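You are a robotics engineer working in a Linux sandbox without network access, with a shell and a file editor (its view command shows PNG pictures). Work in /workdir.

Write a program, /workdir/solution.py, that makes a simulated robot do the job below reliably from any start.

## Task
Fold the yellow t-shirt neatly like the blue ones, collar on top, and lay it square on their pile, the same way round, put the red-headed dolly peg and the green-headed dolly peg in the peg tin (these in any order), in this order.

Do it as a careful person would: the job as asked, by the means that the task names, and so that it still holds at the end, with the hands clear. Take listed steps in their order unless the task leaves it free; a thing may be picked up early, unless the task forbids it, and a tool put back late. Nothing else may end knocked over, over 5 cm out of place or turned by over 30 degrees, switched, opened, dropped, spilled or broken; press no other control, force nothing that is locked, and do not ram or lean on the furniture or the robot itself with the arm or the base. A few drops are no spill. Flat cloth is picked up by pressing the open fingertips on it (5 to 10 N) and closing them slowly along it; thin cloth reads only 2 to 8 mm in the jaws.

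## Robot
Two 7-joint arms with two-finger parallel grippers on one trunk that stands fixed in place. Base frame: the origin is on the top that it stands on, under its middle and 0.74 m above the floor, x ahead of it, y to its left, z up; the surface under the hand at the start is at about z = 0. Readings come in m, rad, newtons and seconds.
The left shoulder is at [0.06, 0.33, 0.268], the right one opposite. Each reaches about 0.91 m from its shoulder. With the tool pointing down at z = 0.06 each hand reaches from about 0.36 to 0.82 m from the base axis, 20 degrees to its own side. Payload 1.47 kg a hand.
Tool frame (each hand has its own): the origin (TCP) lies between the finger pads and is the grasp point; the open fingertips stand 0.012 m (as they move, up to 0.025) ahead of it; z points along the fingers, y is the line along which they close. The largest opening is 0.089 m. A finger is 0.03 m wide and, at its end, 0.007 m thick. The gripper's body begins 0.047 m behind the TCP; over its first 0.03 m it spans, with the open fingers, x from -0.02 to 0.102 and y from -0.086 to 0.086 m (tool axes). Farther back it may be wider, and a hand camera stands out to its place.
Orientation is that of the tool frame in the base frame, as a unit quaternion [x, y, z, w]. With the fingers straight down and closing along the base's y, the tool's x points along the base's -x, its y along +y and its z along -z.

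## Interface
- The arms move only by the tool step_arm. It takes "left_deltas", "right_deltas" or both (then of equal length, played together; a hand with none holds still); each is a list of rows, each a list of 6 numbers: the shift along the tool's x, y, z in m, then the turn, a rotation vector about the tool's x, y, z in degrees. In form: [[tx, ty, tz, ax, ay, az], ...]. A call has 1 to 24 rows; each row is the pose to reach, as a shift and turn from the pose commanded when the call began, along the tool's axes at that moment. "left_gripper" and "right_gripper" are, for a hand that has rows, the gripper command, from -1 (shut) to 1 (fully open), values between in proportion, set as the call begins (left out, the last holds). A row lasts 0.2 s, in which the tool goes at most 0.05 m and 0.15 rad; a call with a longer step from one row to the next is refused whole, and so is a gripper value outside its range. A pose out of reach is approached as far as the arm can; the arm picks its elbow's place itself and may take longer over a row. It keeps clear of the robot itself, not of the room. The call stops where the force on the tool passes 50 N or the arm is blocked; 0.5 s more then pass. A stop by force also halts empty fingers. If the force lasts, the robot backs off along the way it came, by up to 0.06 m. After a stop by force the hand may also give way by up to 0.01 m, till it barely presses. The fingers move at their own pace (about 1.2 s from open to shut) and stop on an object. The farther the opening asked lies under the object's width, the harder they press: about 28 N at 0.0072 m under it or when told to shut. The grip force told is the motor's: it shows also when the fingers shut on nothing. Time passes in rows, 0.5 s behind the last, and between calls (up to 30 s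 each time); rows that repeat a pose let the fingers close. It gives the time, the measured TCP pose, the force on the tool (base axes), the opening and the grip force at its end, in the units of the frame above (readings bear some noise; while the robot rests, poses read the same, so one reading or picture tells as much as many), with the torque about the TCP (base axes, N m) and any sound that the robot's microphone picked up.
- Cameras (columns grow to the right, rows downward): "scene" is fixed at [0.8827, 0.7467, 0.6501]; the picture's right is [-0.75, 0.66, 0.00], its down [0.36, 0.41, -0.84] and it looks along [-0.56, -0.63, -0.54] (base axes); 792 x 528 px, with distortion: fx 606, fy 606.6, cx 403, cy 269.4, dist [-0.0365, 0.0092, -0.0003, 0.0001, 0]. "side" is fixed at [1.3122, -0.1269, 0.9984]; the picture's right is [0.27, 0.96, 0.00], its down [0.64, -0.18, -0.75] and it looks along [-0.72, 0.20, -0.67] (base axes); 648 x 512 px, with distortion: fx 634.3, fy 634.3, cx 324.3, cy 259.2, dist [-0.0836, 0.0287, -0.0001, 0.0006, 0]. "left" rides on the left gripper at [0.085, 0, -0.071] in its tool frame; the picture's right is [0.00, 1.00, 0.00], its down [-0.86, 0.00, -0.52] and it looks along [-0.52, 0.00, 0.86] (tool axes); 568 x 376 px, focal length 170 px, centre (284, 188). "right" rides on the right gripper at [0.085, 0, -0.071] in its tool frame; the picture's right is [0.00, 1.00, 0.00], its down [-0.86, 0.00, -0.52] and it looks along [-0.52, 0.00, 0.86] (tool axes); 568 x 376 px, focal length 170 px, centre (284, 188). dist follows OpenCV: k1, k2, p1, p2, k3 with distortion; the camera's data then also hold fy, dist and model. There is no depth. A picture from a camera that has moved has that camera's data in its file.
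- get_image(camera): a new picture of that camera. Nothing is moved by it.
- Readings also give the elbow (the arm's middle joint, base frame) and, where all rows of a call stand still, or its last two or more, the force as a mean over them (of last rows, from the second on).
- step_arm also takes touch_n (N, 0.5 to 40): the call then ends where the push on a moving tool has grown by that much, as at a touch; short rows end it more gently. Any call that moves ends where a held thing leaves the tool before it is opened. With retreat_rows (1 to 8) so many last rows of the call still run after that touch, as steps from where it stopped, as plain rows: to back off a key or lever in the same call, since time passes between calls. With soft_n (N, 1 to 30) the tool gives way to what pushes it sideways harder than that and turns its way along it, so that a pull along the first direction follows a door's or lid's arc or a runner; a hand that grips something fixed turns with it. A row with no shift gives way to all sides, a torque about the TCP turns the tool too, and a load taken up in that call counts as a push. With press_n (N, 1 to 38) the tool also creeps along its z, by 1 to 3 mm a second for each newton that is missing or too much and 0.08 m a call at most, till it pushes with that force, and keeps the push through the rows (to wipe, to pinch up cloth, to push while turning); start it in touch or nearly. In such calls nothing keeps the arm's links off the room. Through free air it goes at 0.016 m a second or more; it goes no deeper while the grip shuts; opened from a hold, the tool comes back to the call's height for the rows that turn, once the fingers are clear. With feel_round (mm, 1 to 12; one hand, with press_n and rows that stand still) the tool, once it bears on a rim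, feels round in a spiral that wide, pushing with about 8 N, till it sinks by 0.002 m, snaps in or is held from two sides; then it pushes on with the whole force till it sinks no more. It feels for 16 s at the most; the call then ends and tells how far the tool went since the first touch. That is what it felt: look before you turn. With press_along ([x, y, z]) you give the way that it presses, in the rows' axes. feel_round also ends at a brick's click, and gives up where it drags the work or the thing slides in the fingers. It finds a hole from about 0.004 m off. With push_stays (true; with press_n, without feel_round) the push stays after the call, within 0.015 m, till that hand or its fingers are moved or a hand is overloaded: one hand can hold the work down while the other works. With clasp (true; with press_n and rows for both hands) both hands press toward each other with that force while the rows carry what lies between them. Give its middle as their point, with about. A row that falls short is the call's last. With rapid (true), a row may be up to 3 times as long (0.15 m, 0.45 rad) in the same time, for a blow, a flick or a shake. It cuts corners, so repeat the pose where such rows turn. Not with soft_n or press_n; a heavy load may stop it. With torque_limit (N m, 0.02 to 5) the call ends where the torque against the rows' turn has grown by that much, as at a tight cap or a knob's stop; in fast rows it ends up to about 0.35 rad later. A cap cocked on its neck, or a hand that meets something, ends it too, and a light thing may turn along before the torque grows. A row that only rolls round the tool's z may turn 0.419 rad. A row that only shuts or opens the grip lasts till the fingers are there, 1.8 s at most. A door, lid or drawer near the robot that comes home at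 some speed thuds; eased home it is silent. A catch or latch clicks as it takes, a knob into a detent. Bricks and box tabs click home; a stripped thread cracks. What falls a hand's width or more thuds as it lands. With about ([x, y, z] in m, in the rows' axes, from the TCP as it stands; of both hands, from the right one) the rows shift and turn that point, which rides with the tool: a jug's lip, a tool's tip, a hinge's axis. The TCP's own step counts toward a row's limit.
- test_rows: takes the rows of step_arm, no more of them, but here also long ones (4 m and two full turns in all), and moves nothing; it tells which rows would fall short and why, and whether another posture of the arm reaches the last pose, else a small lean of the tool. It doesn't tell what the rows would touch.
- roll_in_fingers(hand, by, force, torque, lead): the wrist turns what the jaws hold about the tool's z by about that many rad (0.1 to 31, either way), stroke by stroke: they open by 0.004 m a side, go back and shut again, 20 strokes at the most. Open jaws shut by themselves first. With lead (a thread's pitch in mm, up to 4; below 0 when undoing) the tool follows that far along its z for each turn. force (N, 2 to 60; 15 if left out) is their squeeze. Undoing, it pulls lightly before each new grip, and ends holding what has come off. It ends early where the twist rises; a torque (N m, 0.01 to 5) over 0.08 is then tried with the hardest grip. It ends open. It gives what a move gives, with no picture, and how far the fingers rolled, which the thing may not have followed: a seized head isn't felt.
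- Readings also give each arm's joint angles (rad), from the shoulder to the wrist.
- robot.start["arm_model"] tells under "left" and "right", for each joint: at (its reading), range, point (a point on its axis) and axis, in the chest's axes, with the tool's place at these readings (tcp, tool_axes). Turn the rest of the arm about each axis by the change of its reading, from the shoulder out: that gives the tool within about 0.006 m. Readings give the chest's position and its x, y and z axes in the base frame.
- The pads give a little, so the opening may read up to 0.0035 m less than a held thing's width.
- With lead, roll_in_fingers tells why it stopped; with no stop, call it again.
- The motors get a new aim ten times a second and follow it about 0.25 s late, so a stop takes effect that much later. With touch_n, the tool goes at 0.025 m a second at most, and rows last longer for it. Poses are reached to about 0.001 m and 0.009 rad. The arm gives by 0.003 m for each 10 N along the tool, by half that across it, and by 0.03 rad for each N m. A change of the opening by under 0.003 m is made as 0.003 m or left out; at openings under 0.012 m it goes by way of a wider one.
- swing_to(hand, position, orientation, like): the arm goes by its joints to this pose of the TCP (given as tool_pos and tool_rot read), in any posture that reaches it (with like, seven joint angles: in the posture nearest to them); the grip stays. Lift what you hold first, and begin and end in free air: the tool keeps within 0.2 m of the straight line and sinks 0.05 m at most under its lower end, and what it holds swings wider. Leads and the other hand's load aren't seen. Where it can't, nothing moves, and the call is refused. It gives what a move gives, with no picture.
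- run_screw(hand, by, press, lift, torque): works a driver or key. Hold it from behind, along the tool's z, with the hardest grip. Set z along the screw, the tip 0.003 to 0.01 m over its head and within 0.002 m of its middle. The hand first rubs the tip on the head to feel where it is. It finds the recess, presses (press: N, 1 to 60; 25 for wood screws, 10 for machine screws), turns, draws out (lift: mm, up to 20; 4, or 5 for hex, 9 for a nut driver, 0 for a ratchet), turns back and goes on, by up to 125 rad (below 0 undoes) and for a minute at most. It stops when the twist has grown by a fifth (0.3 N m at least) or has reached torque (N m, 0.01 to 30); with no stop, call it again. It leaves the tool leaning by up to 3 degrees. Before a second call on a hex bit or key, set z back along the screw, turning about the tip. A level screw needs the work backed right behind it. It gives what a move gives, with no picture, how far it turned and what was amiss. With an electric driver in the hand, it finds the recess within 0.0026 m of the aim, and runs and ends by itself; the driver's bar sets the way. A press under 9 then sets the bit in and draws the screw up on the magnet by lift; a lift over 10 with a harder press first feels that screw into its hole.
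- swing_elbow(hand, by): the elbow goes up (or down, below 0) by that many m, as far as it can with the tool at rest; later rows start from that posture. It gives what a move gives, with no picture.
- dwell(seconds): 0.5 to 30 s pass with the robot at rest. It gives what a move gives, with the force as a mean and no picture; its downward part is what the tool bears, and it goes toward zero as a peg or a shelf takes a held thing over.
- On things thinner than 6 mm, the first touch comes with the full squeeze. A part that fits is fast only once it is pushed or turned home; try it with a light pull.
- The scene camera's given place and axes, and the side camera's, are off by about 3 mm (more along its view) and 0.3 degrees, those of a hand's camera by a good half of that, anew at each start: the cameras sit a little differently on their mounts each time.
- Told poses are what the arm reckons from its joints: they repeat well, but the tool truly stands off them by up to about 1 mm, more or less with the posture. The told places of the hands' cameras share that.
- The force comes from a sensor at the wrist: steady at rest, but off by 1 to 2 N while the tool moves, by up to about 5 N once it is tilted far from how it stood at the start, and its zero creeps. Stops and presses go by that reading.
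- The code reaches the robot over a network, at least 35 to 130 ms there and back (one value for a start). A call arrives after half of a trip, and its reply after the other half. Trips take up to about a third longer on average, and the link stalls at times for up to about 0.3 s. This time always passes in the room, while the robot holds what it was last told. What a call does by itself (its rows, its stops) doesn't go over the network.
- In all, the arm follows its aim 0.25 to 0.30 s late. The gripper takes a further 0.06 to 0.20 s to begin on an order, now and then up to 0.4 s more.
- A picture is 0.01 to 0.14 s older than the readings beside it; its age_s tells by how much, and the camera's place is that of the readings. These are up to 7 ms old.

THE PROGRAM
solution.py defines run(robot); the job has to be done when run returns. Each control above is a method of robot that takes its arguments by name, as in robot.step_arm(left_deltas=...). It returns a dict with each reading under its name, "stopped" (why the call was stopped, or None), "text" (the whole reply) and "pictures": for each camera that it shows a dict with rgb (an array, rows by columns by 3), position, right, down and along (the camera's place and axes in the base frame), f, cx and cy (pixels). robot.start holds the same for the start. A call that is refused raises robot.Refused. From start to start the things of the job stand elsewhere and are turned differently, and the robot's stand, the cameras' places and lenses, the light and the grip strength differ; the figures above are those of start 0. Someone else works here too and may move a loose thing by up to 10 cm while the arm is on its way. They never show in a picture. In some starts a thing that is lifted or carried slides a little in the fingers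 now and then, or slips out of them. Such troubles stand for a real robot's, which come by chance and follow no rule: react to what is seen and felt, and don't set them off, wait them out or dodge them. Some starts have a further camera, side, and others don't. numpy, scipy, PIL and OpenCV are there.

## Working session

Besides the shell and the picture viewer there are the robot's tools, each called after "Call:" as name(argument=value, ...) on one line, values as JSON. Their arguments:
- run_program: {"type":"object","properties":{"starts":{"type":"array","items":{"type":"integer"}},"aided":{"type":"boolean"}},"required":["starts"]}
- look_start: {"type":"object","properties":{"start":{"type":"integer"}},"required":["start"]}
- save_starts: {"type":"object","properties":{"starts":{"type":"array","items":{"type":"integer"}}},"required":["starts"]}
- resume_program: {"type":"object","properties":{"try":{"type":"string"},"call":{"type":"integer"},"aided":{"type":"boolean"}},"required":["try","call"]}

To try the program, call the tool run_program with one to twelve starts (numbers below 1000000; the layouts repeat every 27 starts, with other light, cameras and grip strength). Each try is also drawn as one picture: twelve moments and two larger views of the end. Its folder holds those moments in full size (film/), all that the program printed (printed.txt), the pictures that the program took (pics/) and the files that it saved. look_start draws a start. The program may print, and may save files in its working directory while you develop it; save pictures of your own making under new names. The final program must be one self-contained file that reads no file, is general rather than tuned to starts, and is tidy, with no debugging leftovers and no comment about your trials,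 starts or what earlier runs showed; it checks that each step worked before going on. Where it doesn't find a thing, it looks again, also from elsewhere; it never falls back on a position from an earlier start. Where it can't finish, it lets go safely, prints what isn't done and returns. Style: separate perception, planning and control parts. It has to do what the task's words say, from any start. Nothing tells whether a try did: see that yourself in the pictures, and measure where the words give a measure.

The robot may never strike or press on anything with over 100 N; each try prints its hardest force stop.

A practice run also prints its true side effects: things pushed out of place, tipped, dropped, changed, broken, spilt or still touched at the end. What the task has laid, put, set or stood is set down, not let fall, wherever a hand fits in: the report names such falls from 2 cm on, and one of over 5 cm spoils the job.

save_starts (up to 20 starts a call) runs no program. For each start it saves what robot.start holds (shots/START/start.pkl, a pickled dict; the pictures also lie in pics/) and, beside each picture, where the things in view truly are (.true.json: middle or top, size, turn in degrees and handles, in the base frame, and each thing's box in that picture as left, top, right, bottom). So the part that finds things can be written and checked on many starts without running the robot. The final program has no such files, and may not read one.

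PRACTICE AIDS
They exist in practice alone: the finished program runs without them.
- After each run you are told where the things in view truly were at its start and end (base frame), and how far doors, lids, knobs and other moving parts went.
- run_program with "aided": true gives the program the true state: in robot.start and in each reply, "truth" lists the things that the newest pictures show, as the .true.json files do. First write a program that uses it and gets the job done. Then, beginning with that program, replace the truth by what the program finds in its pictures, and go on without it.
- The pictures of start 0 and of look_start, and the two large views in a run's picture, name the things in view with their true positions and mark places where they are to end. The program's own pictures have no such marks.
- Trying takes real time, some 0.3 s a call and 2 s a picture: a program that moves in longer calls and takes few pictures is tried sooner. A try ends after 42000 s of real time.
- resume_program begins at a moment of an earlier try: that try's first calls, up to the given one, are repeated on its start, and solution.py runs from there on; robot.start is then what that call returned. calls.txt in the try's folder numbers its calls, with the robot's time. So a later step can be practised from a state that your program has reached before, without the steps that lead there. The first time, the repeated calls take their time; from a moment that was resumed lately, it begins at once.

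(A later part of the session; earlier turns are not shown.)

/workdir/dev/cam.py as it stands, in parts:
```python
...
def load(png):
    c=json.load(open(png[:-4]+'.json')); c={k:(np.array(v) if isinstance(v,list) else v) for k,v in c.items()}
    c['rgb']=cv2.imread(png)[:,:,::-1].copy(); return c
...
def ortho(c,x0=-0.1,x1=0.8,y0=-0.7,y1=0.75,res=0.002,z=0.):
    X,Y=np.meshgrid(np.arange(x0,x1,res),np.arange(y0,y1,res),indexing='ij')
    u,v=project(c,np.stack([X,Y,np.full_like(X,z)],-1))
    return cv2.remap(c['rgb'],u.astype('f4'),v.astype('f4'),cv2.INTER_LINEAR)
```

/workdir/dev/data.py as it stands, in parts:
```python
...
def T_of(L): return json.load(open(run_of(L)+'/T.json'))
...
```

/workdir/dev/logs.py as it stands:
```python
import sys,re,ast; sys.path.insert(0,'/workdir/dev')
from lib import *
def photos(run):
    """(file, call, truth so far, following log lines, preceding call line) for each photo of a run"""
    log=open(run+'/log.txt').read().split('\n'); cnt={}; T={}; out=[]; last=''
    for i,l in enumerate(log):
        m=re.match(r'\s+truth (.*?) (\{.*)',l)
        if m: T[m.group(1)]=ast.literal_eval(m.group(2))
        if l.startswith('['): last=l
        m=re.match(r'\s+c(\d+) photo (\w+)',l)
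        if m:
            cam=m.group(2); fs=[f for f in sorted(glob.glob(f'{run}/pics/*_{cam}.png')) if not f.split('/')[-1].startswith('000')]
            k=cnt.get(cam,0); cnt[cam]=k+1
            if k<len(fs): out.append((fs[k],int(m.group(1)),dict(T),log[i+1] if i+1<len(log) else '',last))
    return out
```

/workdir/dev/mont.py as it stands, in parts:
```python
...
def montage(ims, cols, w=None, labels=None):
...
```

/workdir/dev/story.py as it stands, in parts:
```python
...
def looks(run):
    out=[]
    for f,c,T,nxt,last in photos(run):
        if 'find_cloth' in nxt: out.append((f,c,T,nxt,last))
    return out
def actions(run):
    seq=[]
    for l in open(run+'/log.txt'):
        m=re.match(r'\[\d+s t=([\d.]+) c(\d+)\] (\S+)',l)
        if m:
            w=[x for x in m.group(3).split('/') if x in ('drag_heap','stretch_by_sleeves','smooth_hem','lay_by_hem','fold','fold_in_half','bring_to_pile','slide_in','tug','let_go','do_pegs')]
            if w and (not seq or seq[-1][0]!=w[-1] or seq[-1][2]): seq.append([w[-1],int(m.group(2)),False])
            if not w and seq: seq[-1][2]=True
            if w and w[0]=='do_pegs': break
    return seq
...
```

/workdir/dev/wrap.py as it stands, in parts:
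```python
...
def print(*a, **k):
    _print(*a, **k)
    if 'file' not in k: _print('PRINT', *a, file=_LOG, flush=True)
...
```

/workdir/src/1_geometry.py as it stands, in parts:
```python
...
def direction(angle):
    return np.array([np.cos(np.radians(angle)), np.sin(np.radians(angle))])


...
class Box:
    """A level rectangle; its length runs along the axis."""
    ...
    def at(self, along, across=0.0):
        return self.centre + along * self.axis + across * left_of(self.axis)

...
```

Call:
run_program(starts=[54,56,57,58,61,64,67,70,72,75,77,78], aided=true)

```text
start 54: the program ran to its end; ended at 238 s after 161 calls; force stops 0; side effects: none; picture: runs/017_start54/film.png
truly, at the start (base frame, m): yellow t-shirt middle [0.316, -0.126, 0.032], its own corners (two of the hem, then the upper outer ends) [[0.299, -0.048, 0.001], [0.318, -0.119, 0.001], [0.225, -0.19, 0.001], [0.384, -0.06, 0.001]], the middle of its top edge [0.306, -0.213, 0.005], 21% lying open; red-headed dolly peg middle [0.562, 0.356, 0.016], turned 39.0 degrees; peg tin top [0.442, 0.305, 0.012], turned 90.0 degrees; green-headed dolly peg middle [0.612, 0.286, 0.016], turned 4.0 degrees; peg tin middle [0.442, 0.305, 0.031], turned 90.0 degrees; peg board middle [0.52, 0.305, 0.004], turned 90.0 degrees; folded blue t-shirt middle [0.519, 0.51, 0.039], turned 91.0 degrees
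truly, at the end (base frame, m): yellow t-shirt middle [0.549, 0.343, 0.042], its own corners (two of the hem, then the upper outer ends) [[0.497, 0.3, 0.039], [0.519, 0.335, 0.063], [0.539, 0.323, 0.047], [0.499, 0.278, 0.018]], the middle of its top edge [0.496, 0.338, 0.049], 15% lying open; red-headed dolly peg middle [0.562, 0.356, 0.016], turned 40.0 degrees; peg tin top [0.442, 0.305, 0.012], turned 90.0 degrees; green-headed dolly peg middle [0.452, 0.313, 0.02], turned -88.0 degrees; ironing basket middle [0.478, -0.379, 0.04], turned -171.0 degrees; peg tin middle [0.442, 0.305, 0.031], turned 90.0 degrees
A move on the shirt failed: stopped in row 2 (right hand): the held thing left the tool; the commanded pose is now the measured one
shirt given up Enough('second pass')
A try with the red peg failed: the red peg cannot be found
A try with the red peg failed: the red peg cannot be found
A try with the red peg failed: the red peg cannot be found
A try with the red peg failed: the red peg cannot be found
A try with the red peg failed: the red peg cannot be found
time cap

start 56: the program ran to its end; ended at 198 s after 118 calls; force stops 0; side effects: none; picture: runs/017_start56/film.png
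truly, at the start (base frame, m): yellow t-shirt middle [0.242, -0.102, 0.032], its own corners (two of the hem, then the upper outer ends) [[0.243, -0.023, 0.001], [0.246, -0.096, 0.001], [0.14, -0.145, 0.001], [0.323, -0.052, 0.001]], the middle of its top edge [0.214, -0.185, 0.005], 21% lying open; red-headed dolly peg middle [0.369, 0.268, 0.016], turned -71.0 degrees; peg tin top [0.292, 0.255, 0.012], turned 90.0 degrees; green-headed dolly peg middle [0.457, 0.231, 0.016], turned 38.0 degrees; peg tin middle [0.292, 0.255, 0.031], turned 90.0 degrees; peg board middle [0.37, 0.255, 0.004], turned 90.0 degrees; folded blue t-shirt middle [0.393, 0.456, 0.039], turned 87.0 degrees; folded blue t-shirt middle [0.395, 0.467, 0.018], turned 85.0 degrees; linen board middle [0.395, 0.46, 0.004], turned 86.0 degrees
truly, at the end (base frame, m): yellow t-shirt middle [0.385, 0.451, 0.064], its own corners (two of the hem, then the upper outer ends) [[0.318, 0.425, 0.065], [0.314, 0.484, 0.064], [0.369, 0.46, 0.065], [0.364, 0.411, 0.064]], the middle of its top edge [0.325, 0.455, 0.051], 25% lying open; red-headed dolly peg middle [0.308, 0.261, 0.02], turned -92.0 degrees; peg tin top [0.292, 0.257, 0.012], turned 89.0 degrees; green-headed dolly peg middle [0.281, 0.253, 0.02], turned 90.0 degrees; peg tin middle [0.292, 0.257, 0.031], turned 89.0 degrees; peg board middle [0.37, 0.255, 0.004], turned 90.0 degrees; folded blue t-shirt middle [0.393, 0.456, 0.039], turned 87.0 degrees; ironing basket middle [0.384, -0.399, 0.04], turned 165.0 degrees; folded blue t-shirt middle [0.395, 0.467, 0.018], turned 85.0 degrees; linen board middle [0.395, 0.46, 0.004], turned 86.0 degrees
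Done: the yellow shirt lies folded on the pile, and both pegs are in the tin.

start 57: the program ran to its end; ended at 232 s after 135 calls; force stops 0; side effects: none; picture: runs/017_start57/film.png
truly, at the start (base frame, m): yellow t-shirt middle [0.316, -0.238, 0.032], its own corners (two of the hem, then the upper outer ends) [[0.298, -0.161, 0.001], [0.318, -0.23, 0.001], [0.226, -0.304, 0.001], [0.383, -0.171, 0.001]], the middle of its top edge [0.307, -0.325, 0.005], 21% lying open; red-headed dolly peg middle [0.571, 0.29, 0.008], turned 6.0 degrees; peg tin top [0.442, 0.205, 0.012], turned 90.0 degrees; green-headed dolly peg middle [0.651, 0.165, 0.016], turned 178.0 degrees; peg tin middle [0.442, 0.205, 0.031], turned 90.0 degrees; folded blue t-shirt middle [0.519, 0.41, 0.039], turned 91.0 degrees; peg board middle [0.52, 0.205, 0.004], turned 90.0 degrees; folded blue t-shirt middle [0.52, 0.418, 0.018], turned 89.0 degrees; linen board middle [0.52, 0.415, 0.004], turned 90.0 degrees
truly, at the end (base frame, m): yellow t-shirt middle [0.528, 0.411, 0.063], its own corners (two of the hem, then the upper outer ends) [[0.449, 0.38, 0.06], [0.438, 0.439, 0.06], [0.53, 0.413, 0.065], [0.54, 0.358, 0.059]], the middle of its top edge [0.436, 0.399, 0.052], 27% lying open; red-headed dolly peg middle [0.459, 0.213, 0.02], turned -90.0 degrees; peg tin top [0.442, 0.205, 0.012], turned 90.0 degrees; green-headed dolly peg middle [0.43, 0.201, 0.02], turned 90.0 degrees; peg tin middle [0.442, 0.205, 0.031], turned 90.0 degrees; peg board middle [0.52, 0.205, 0.004], turned 90.0 degrees; folded blue t-shirt middle [0.518, 0.411, 0.039], turned 92.0 degrees; folded blue t-shirt middle [0.519, 0.419, 0.018], turned 89.0 degrees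; linen board middle [0.519, 0.416, 0.004], turned 90.0 degrees; ironing basket middle [0.56, -0.489, 0.04], turned -177.0 degrees
A try with the green peg failed: the fingers met something on the way down
Done: the yellow shirt lies folded on the pile, and both pegs are in the tin.

start 58: the program ran to its end; ended at 188 s after 108 calls; force stops 0; side effects: none; picture: runs/017_start58/film.png
truly, at the start (base frame, m): yellow t-shirt middle [0.345, -0.257, 0.032], its own corners (two of the hem, then the upper outer ends) [[0.357, -0.178, 0.001], [0.349, -0.251, 0.001], [0.237, -0.284, 0.001], [0.432, -0.219, 0.001]], the middle of its top edge [0.304, -0.334, 0.005], 21% lying open; red-headed dolly peg middle [0.548, 0.221, 0.016], turned 79.0 degrees; peg tin top [0.444, 0.193, 0.012], turned 91.0 degrees; green-headed dolly peg middle [0.605, 0.111, 0.008], turned 14.0 degrees; peg tin middle [0.444, 0.193, 0.031], turned 91.0 degrees; peg board middle [0.522, 0.195, 0.004], turned 91.0 degrees; folded blue t-shirt middle [0.519, 0.41, 0.039], turned 91.0 degrees; folded blue t-shirt middle [0.52, 0.419, 0.018], turned 89.0 degrees; linen board middle [0.52, 0.415, 0.004], turned 90.0 degrees
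truly, at the end (base frame, m): yellow t-shirt middle [0.525, 0.408, 0.063], its own corners (two of the hem, then the upper outer ends) [[0.443, 0.392, 0.068], [0.446, 0.434, 0.061], [0.526, 0.431, 0.064], [0.514, 0.355, 0.064]], the middle of its top edge [0.433, 0.408, 0.051], 27% lying open; red-headed dolly peg middle [0.461, 0.195, 0.02], turned 94.0 degrees; peg tin top [0.443, 0.194, 0.012], turned 92.0 degrees; green-headed dolly peg middle [0.434, 0.205, 0.02], turned -91.0 degrees; peg tin middle [0.443, 0.194, 0.031], turned 92.0 degrees; peg board middle [0.521, 0.197, 0.004], turned 92.0 degrees; folded blue t-shirt middle [0.519, 0.41, 0.039], turned 91.0 degrees; folded blue t-shirt middle [0.519, 0.419, 0.018], turned 89.0 degrees; linen board middle [0.52, 0.415, 0.004], turned 90.0 degrees; ironing basket middle [0.538, -0.481, 0.04], turned -164.0 degrees
Done: the yellow shirt lies folded on the pile, and both pegs are in the tin.

start 61: the program ran to its end; ended at 207 s after 118 calls; force stops 0; side effects: none; picture: runs/017_start61/film.png
truly, at the start (base frame, m): yellow t-shirt middle [0.433, -0.224, 0.032], its own corners (two of the hem, then the upper outer ends) [[0.401, -0.151, 0.001], [0.434, -0.217, 0.001], [0.357, -0.306, 0.001], [0.486, -0.145, 0.001]], the middle of its top edge [0.441, -0.311, 0.005], 21% lying open; red-headed dolly peg middle [0.536, 0.162, 0.016], turned 115.0 degrees; peg tin top [0.442, 0.205, 0.012], turned 90.0 degrees; green-headed dolly peg middle [0.647, 0.122, 0.014], turned 92.0 degrees; peg tin middle [0.442, 0.205, 0.031], turned 90.0 degrees; peg board middle [0.52, 0.205, 0.004], turned 90.0 degrees; folded blue t-shirt middle [0.567, 0.405, 0.039], turned 94.0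 degrees; folded blue t-shirt middle [0.565, 0.411, 0.018], turned 92.0 degrees; linen board middle [0.568, 0.41, 0.004], turned 93.0 degrees; ironing basket middle [0.501, -0.476, 0.04], turned 178.0 degrees
truly, at the end (base frame, m): yellow t-shirt middle [0.573, 0.4, 0.063], its own corners (two of the hem, then the upper outer ends) [[0.508, 0.345, 0.062], [0.509, 0.403, 0.062], [0.561, 0.432, 0.066], [0.587, 0.34, 0.062]], the middle of its top edge [0.492, 0.397, 0.051], 28% lying open; red-headed dolly peg middle [0.455, 0.201, 0.02], turned 89.0 degrees; peg tin top [0.44, 0.205, 0.012], turned 90.0 degrees; green-headed dolly peg middle [0.427, 0.202, 0.02], turned 90.0 degrees; peg tin middle [0.44, 0.205, 0.031], turned 90.0 degrees; peg board middle [0.52, 0.205, 0.004], turned 90.0 degrees; folded blue t-shirt middle [0.567, 0.405, 0.039], turned 94.0 degrees; folded blue t-shirt middle [0.565, 0.411, 0.018], turned 92.0 degrees; linen board middle [0.568, 0.41, 0.004], turned 93.0 degrees; ironing basket middle [0.501, -0.476, 0.04], turned 178.0 degrees
Done: the yellow shirt lies folded on the pile, and both pegs are in the tin.

start 64: the program ran to its end; ended at 196 s after 108 calls; force stops 0; side effects: none; picture: runs/017_start64/film.png
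truly, at the start (base frame, m): yellow t-shirt middle [0.297, -0.102, 0.032], its own corners (two of the hem, then the upper outer ends) [[0.313, -0.024, 0.001], [0.302, -0.096, 0.001], [0.189, -0.125, 0.001], [0.386, -0.068, 0.001]], the middle of its top edge [0.254, -0.178, 0.005], 21% lying open; red-headed dolly peg middle [0.428, 0.249, 0.016], turned -98.0 degrees; peg tin top [0.342, 0.305, 0.012], turned 90.0 degrees; green-headed dolly peg middle [0.561, 0.274, 0.014], turned 127.0 degrees; folded blue t-shirt middle [0.434, 0.512, 0.039], turned 88.0 degrees; peg tin middle [0.342, 0.305, 0.031], turned 90.0 degrees; folded blue t-shirt middle [0.435, 0.522, 0.018], turned 86.0 degrees; peg board middle [0.42, 0.305, 0.004], turned 90.0 degrees; linen board middle [0.435, 0.517, 0.004], turned 87.0 degrees; ironing basket middle [0.409, -0.355, 0.04], turned 178.0 degrees
truly, at the end (base frame, m): yellow t-shirt middle [0.442, 0.514, 0.064], its own corners (two of the hem, then the upper outer ends) [[0.365, 0.483, 0.061], [0.358, 0.537, 0.057], [0.433, 0.548, 0.06], [0.471, 0.444, 0.064]], the middle of its top edge [0.342, 0.507, 0.051], 26% lying open; red-headed dolly peg middle [0.359, 0.31, 0.02], turned -89.0 degrees; peg tin top [0.342, 0.305, 0.012], turned 90.0 degrees; green-headed dolly peg middle [0.333, 0.304, 0.02], turned 88.0 degrees; peg tin middle [0.342, 0.305, 0.031], turned 90.0 degrees; peg board middle [0.42, 0.305, 0.004], turned 90.0 degrees; ironing basket middle [0.409, -0.355, 0.04], turned 178.0 degrees; folded blue t-shirt middle [0.434, 0.512, 0.039], turned 88.0 degrees; folded blue t-shirt middle [0.435, 0.522, 0.018], turned 86.0 degrees; linen board middle [0.435, 0.517, 0.004], turned 87.0 degrees
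Done: the yellow shirt lies folded on the pile, and both pegs are in the tin.

start 67: the program ran to its end; ended at 178 s after 109 calls; force stops 0; side effects: none; picture: runs/017_start67/film.png
truly, at the start (base frame, m): yellow t-shirt middle [0.334, -0.14, 0.032], its own corners (two of the hem, then the upper outer ends) [[0.32, -0.061, 0.001], [0.336, -0.133, 0.001], [0.24, -0.2, 0.001], [0.404, -0.076, 0.001]], the middle of its top edge [0.32, -0.226, 0.005], 21% lying open; red-headed dolly peg middle [0.564, 0.163, 0.016], turned -92.0 degrees; peg tin top [0.442, 0.205, 0.012], turned 90.0 degrees; green-headed dolly peg middle [0.654, 0.227, 0.015], turned 137.0 degrees; peg tin middle [0.442, 0.205, 0.031], turned 90.0 degrees; peg board middle [0.52, 0.205, 0.004], turned 90.0 degrees; folded blue t-shirt middle [0.519, 0.41, 0.039], turned 91.0 degrees; folded blue t-shirt middle [0.52, 0.419, 0.018], turned 89.0 degrees; linen board middle [0.52, 0.415, 0.004], turned 90.0 degrees
truly, at the end (base frame, m): yellow t-shirt middle [0.524, 0.407, 0.063], its own corners (two of the hem, then the upper outer ends) [[0.449, 0.345, 0.057], [0.451, 0.437, 0.059], [0.507, 0.435, 0.066], [0.534, 0.338, 0.059]], the middle of its top edge [0.435, 0.406, 0.051], 29% lying open; red-headed dolly peg middle [0.463, 0.213, 0.02], turned -89.0 degrees; peg tin top [0.444, 0.205, 0.012], turned 90.0 degrees; green-headed dolly peg middle [0.436, 0.202, 0.02], turned 90.0 degrees; peg tin middle [0.444, 0.205, 0.031], turned 90.0 degrees; peg board middle [0.52, 0.205, 0.004], turned 90.0 degrees; folded blue t-shirt middle [0.519, 0.41, 0.039], turned 91.0 degrees; folded blue t-shirt middle [0.52, 0.419, 0.018], turned 89.0 degrees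; linen board middle [0.52, 0.415, 0.004], turned 90.0 degrees; ironing basket middle [0.531, -0.511, 0.04], turned 176.0 degrees
Done: the yellow shirt lies folded on the pile, and both pegs are in the tin.

start 70: the program ran to its end; ended at 263 s after 165 calls; force stops 0; side effects: none; picture: runs/017_start70/film.png
truly, at the start (base frame, m): yellow t-shirt middle [0.233, -0.073, 0.032], its own corners (two of the hem, then the upper outer ends) [[0.211, 0.004, 0.001], [0.235, -0.065, 0.001], [0.147, -0.143, 0.001], [0.296, -0.002, 0.001]], the middle of its top edge [0.229, -0.16, 0.005], 20% lying open; red-headed dolly peg middle [0.439, 0.276, 0.016], turned 177.0 degrees; peg tin top [0.304, 0.321, 0.012], turned 99.0 degrees; green-headed dolly peg middle [0.402, 0.363, 0.016], turned -116.0 degrees; folded blue t-shirt middle [0.425, 0.555, 0.039], turned 94.0 degrees; folded blue t-shirt middle [0.423, 0.561, 0.018], turned 92.0 degrees; linen board middle [0.426, 0.56, 0.004], turned 93.0 degrees; peg board middle [0.381, 0.333, 0.004], turned 99.0 degrees; peg tin middle [0.304, 0.321, 0.031], turned 99.0 degrees
truly, at the end (base frame, m): yellow t-shirt middle [0.502, 0.31, 0.025], its own corners (two of the hem, then the upper outer ends) [[0.455, 0.206, 0.014], [0.433, 0.211, 0.012], [0.506, 0.319, 0.038], [0.438, 0.25, 0.023]], the middle of its top edge [0.465, 0.313, 0.045], 23% lying open; peg tin top [0.295, 0.327, 0.012], turned 110.0 degrees; green-headed dolly peg middle [0.306, 0.337, 0.02], turned -71.0 degrees; ironing basket middle [0.358, -0.332, 0.04], turned 167.0 degrees; peg tin middle [0.295, 0.327, 0.031], turned 110.0 degrees; folded blue t-shirt middle [0.425, 0.555, 0.039], turned 94.0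 degrees; peg board middle [0.381, 0.333, 0.004], turned 99.0 degrees; folded blue t-shirt middle [0.423, 0.561, 0.018], turned 92.0 degrees; linen board middle [0.426, 0.56, 0.004], turned 93.0 degrees
A move on the shirt failed: stopped in row 2 (right hand): the held thing left the tool; the commanded pose is now the measured one
shirt given up Enough('second pass')
A try with the red peg failed: it is no longer where it was seen
A try with the red peg failed: the red peg cannot be found
A try with the red peg failed: it is no longer where it was seen
A try with the red peg failed: the red peg cannot be found
time cap

start 72: the program ran to its end; ended at 265 s after 156 calls; force stops 0; side effects: none; picture: runs/017_start72/film.png
truly, at the start (base frame, m): yellow t-shirt middle [0.27, -0.176, 0.032], its own corners (two of the hem, then the upper outer ends) [[0.263, -0.097, 0.001], [0.274, -0.17, 0.001], [0.173, -0.23, 0.001], [0.345, -0.118, 0.001]], the middle of its top edge [0.251, -0.261, 0.005], 21% lying open; red-headed dolly peg middle [0.372, 0.274, 0.016], turned -92.0 degrees; peg tin top [0.295, 0.23, 0.012], turned 93.0 degrees; green-headed dolly peg middle [0.496, 0.18, 0.016], turned -137.0 degrees; peg tin middle [0.295, 0.23, 0.031], turned 93.0 degrees; peg board middle [0.373, 0.234, 0.004], turned 93.0 degrees; folded blue t-shirt middle [0.369, 0.46, 0.039], turned 91.0 degrees; folded blue t-shirt middle [0.369, 0.469, 0.018], turned 89.0 degrees; linen board middle [0.37, 0.465, 0.004], turned 90.0 degrees
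truly, at the end (base frame, m): yellow t-shirt middle [0.365, 0.46, 0.063], its own corners (two of the hem, then the upper outer ends) [[0.305, 0.409, 0.073], [0.298, 0.478, 0.074], [0.334, 0.574, 0.038], [0.376, 0.365, 0.061]], the middle of its top edge [0.291, 0.46, 0.051], 27% lying open; red-headed dolly peg middle [0.32, 0.241, 0.02], turned -83.0 degrees; peg tin top [0.302, 0.233, 0.012], turned 97.0 degrees; green-headed dolly peg middle [0.293, 0.23, 0.02], turned 97.0 degrees; peg tin middle [0.302, 0.233, 0.031], turned 97.0 degrees; peg board middle [0.373, 0.234, 0.004], turned 93.0 degrees; folded blue t-shirt middle [0.369, 0.46, 0.039], turned 91.0 degrees; ironing basket middle [0.333, -0.418, 0.04], turned 172.0 degrees; folded blue t-shirt middle [0.369, 0.469, 0.018], turned 89.0 degrees; linen board middle [0.37, 0.465, 0.004], turned 90.0 degrees
A try with the red peg failed: it is not in the jaws
A try with the green peg failed: stopped in row 1 (left hand): the held thing left the tool; the commanded pose is now the measured one
Done: the yellow shirt lies folded on the pile, and both pegs are in the tin.

start 75: the program ran to its end; ended at 189 s after 108 calls; force stops 0; side effects: none; picture: runs/017_start75/film.png
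truly, at the start (base frame, m): yellow t-shirt middle [0.426, -0.224, 0.032], its own corners (two of the hem, then the upper outer ends) [[0.443, -0.147, 0.001], [0.431, -0.219, 0.001], [0.317, -0.245, 0.001], [0.515, -0.192, 0.001]], the middle of its top edge [0.382, -0.299, 0.005], 21% lying open; red-headed dolly peg middle [0.568, 0.14, 0.016], turned 48.0 degrees; peg tin top [0.445, 0.168, 0.012], turned 93.0 degrees; green-headed dolly peg middle [0.641, 0.162, 0.016], turned 80.0 degrees; peg tin middle [0.445, 0.168, 0.031], turned 93.0 degrees; peg board middle [0.523, 0.172, 0.004], turned 93.0 degrees; folded blue t-shirt middle [0.519, 0.41, 0.039], turned 91.0 degrees; folded blue t-shirt middle [0.52, 0.418, 0.018], turned 89.0 degrees; linen board middle [0.52, 0.415, 0.004], turned 90.0 degrees
truly, at the end (base frame, m): yellow t-shirt middle [0.528, 0.411, 0.063], its own corners (two of the hem, then the upper outer ends) [[0.45, 0.353, 0.058], [0.457, 0.419, 0.059], [0.527, 0.44, 0.062], [0.532, 0.348, 0.059]], the middle of its top edge [0.441, 0.411, 0.052], 29% lying open; red-headed dolly peg middle [0.464, 0.167, 0.02], turned 90.0 degrees; peg tin top [0.447, 0.168, 0.012], turned 93.0 degrees; green-headed dolly peg middle [0.437, 0.166, 0.02], turned 92.0 degrees; peg tin middle [0.447, 0.168, 0.031], turned 93.0 degrees; peg board middle [0.523, 0.172, 0.004], turned 93.0 degrees; folded blue t-shirt middle [0.519, 0.41, 0.039], turned 91.0 degrees; folded blue t-shirt middle [0.52, 0.418, 0.018], turned 89.0 degrees; linen board middle [0.52, 0.415, 0.004], turned 90.0 degrees; ironing basket middle [0.524, -0.512, 0.04], turned -178.0 degrees
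Done: the yellow shirt lies folded on the pile, and both pegs are in the tin.

start 77: the program ran to its end; ended at 211 s after 126 calls; force stops 0; side effects: none; picture: runs/017_start77/film.png
truly, at the start (base frame, m): yellow t-shirt middle [0.337, -0.196, 0.032], its own corners (two of the hem, then the upper outer ends) [[0.367, -0.122, 0.001], [0.343, -0.192, 0.001], [0.226, -0.2, 0.001], [0.43, -0.179, 0.001]], the middle of its top edge [0.281, -0.263, 0.005], 20% lying open; red-headed dolly peg middle [0.589, 0.267, 0.016], turned 21.0 degrees; peg tin top [0.442, 0.205, 0.012], turned 90.0 degrees; green-headed dolly peg middle [0.608, 0.18, 0.016], turned -87.0 degrees; folded blue t-shirt middle [0.519, 0.41, 0.039], turned 91.0 degrees
truly, at the end (base frame, m): yellow t-shirt middle [0.524, 0.412, 0.064], its own corners (two of the hem, then the upper outer ends) [[0.456, 0.372, 0.06], [0.447, 0.425, 0.055], [0.5, 0.49, 0.057], [0.536, 0.371, 0.062]], the middle of its top edge [0.422, 0.395, 0.051], 26% lying open; red-headed dolly peg middle [0.459, 0.212, 0.02], turned -89.0 degrees; peg tin top [0.442, 0.205, 0.012], turned 90.0 degrees; green-headed dolly peg middle [0.431, 0.211, 0.02], turned -90.0 degrees; peg tin middle [0.442, 0.205, 0.031], turned 90.0 degrees; peg board middle [0.52, 0.205, 0.004], turned 90.0 degrees; folded blue t-shirt middle [0.519, 0.41, 0.039], turned 91.0 degrees; folded blue t-shirt middle [0.519, 0.419, 0.018], turned 89.0 degrees; linen board middle [0.52, 0.415, 0.004], turned 90.0 degrees; ironing basket middle [0.526, -0.473, 0.04], turned -169.0 degrees
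Done: the yellow shirt lies folded on the pile, and both pegs are in the tin.

start 78: the program ran to its end; ended at 224 s after 117 calls; force stops 0; side effects: none; picture: runs/017_start78/film.png
truly, at the start (base frame, m): yellow t-shirt middle [0.18, -0.033, 0.032], its own corners (two of the hem, then the upper outer ends) [[0.184, 0.047, 0.001], [0.184, -0.027, 0.001], [0.075, -0.071, 0.001], [0.263, 0.013, 0.001]], the middle of its top edge [0.148, -0.114, 0.005], 21% lying open; red-headed dolly peg middle [0.36, 0.306, 0.016], turned 163.0 degrees; peg tin top [0.242, 0.265, 0.012], turned 90.0 degrees; green-headed dolly peg middle [0.457, 0.23, 0.015], turned -161.0 degrees; folded blue t-shirt middle [0.329, 0.502, 0.039], turned 92.0 degrees; peg board middle [0.32, 0.265, 0.004], turned 90.0 degrees; folded blue t-shirt middle [0.33, 0.51, 0.018], turned 90.0 degrees; peg tin middle [0.242, 0.265, 0.031], turned 90.0 degrees; linen board middle [0.33, 0.507, 0.004], turned 91.0 degrees
truly, at the end (base frame, m): yellow t-shirt middle [0.331, 0.5, 0.063], its own corners (two of the hem, then the upper outer ends) [[0.262, 0.469, 0.062], [0.26, 0.514, 0.06], [0.312, 0.552, 0.067], [0.356, 0.397, 0.042]], the middle of its top edge [0.242, 0.505, 0.051], 29% lying open; red-headed dolly peg middle [0.255, 0.262, 0.02], turned 89.0 degrees; peg tin top [0.244, 0.267, 0.012], turned 91.0 degrees; green-headed dolly peg middle [0.232, 0.263, 0.02], turned 88.0 degrees; peg tin middle [0.244, 0.267, 0.031], turned 91.0 degrees; peg board middle [0.32, 0.265, 0.004], turned 90.0 degrees; ironing basket middle [0.313, -0.388, 0.04], turned 172.0 degrees; folded blue t-shirt middle [0.329, 0.502, 0.039], turned 92.0 degrees; folded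 blue t-shirt middle [0.33, 0.51, 0.018], turned 90.0 degrees; linen board middle [0.33, 0.507, 0.004], turned 91.0 degrees
Done: the yellow shirt lies folded on the pile, and both pegs are in the tin.
```

```bash
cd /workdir
cat > dev/finals.py <<'E'
"""finals.py RUN [starts]: packet before spin, after spin, first on pile, last on pile"""
import sys; sys.path.insert(0,'/workdir/dev')
from story import *
runs=sorted(glob.glob(f'/workdir/runs/{sys.argv[1]}_*'),key=lambda r:int(r.split('start')[1]))
if sys.argv[2:]: runs=[r for r in runs if r.split('start')[1] in sys.argv[2:]]
ims=[];lab=[]; S=266; res=0.32/S
for run in runs:
    A=actions(run); n=run.split('start')[1]; L=looks(run)
    print(n,' '.join(f'{a[:9]}@{c}' for a,c,_ in A))
    ch=[c for a,c,_ in A if a=='fold_in_half']
    post=[x for x in L if ch and x[1]>ch[0]]
    on=[x for x in post if x[2]['yellow t-shirt']['centre'][2]>0.05]; off=[x for x in post if x not in on]
    for x in (off[:1] or [None])+(off[1:2] or [None])+(on[-1:] or off[-1:] or [None]):
        if x is None: ims.append(None); lab.append(''); continue
        f,c,T,nxt,last=x; t=T['yellow t-shirt']['centre']; top=t[2]>0.05
        if top: b=T_of(int(n)%27)['folded blue t-shirt']; t=b['centre']
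        im=ortho(load(f),t[0]-0.16,t[0]+0.16,t[1]-0.16,t[1]+0.16,res=res,z=0.062 if top else 0.012)[:S,:S,::-1].copy()
        if top:
            B=Box(np.zeros(2),direction(b['yaw']-90),0.229,0.189)
            cv2.polylines(im,[np.array([(B.at(i*0.1145,j*0.0945)[::-1]+0.16)/res for i,j in ((1,1),(1,-1),(-1,-1),(-1,1))]).round().astype('i4')],True,(255,255,255),1)
        ims.append(im); lab.append(f'{n} c{c}'+(f' tugs {len(on)-1}' if top else ''))
cv2.imwrite('/workdir/tmp/a.png',montage(ims,6,None,lab))
E
sed -i "s/'slide_in'/'spin'/" dev/story.py; python3 dev/finals.py 017
```

```text
54 stretch_b@10 lay_by_he@22 fold@34 fold@42 fold_in_h@50 spin@58 bring_to_@66 let_go@81 let_go@89 do_pegs@90
56 stretch_b@10 lay_by_he@22 fold@34 fold@43 fold_in_h@51 spin@59 bring_to_@67 tug@82 do_pegs@91
57 drag_heap@20 stretch_b@29 lay_by_he@41 fold@53 fold@61 fold_in_h@69 spin@77 bring_to_@85 do_pegs@100
58 stretch_b@10 lay_by_he@22 fold@34 fold@42 fold_in_h@50 spin@58 bring_to_@66 do_pegs@81
61 drag_heap@10 stretch_b@19 lay_by_he@31 fold@43 fold@51 fold_in_h@59 spin@67 bring_to_@75 do_pegs@91
64 stretch_b@10 lay_by_he@22 fold@34 fold@42 fold_in_h@50 spin@58 bring_to_@66 do_pegs@81
67 stretch_b@10 lay_by_he@22 fold@34 fold@42 fold_in_h@50 spin@58 bring_to_@66 do_pegs@82
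70 stretch_b@10 lay_by_he@22 fold@34 fold@42 fold@50 fold_in_h@58 spin@66 bring_to_@74 let_go@87 let_go@96 do_pegs@97
72 drag_heap@10 drag_heap@19 stretch_b@28 lay_by_he@40 fold@52 fold@60 fold_in_h@68 spin@76 bring_to_@84 tug@99 do_pegs@108
75 stretch_b@10 lay_by_he@22 fold@34 fold@42 fold_in_h@50 spin@58 bring_to_@66 do_pegs@81
77 stretch_b@20 lay_by_he@32 fold@44 fold@52 fold_in_h@60 spin@68 bring_to_@76 tug@91 do_pegs@99
78 drag_heap@10 stretch_b@19 lay_by_he@31 fold@43 fold@51 fold_in_h@59 spin@67 bring_to_@75 do_pegs@90
```

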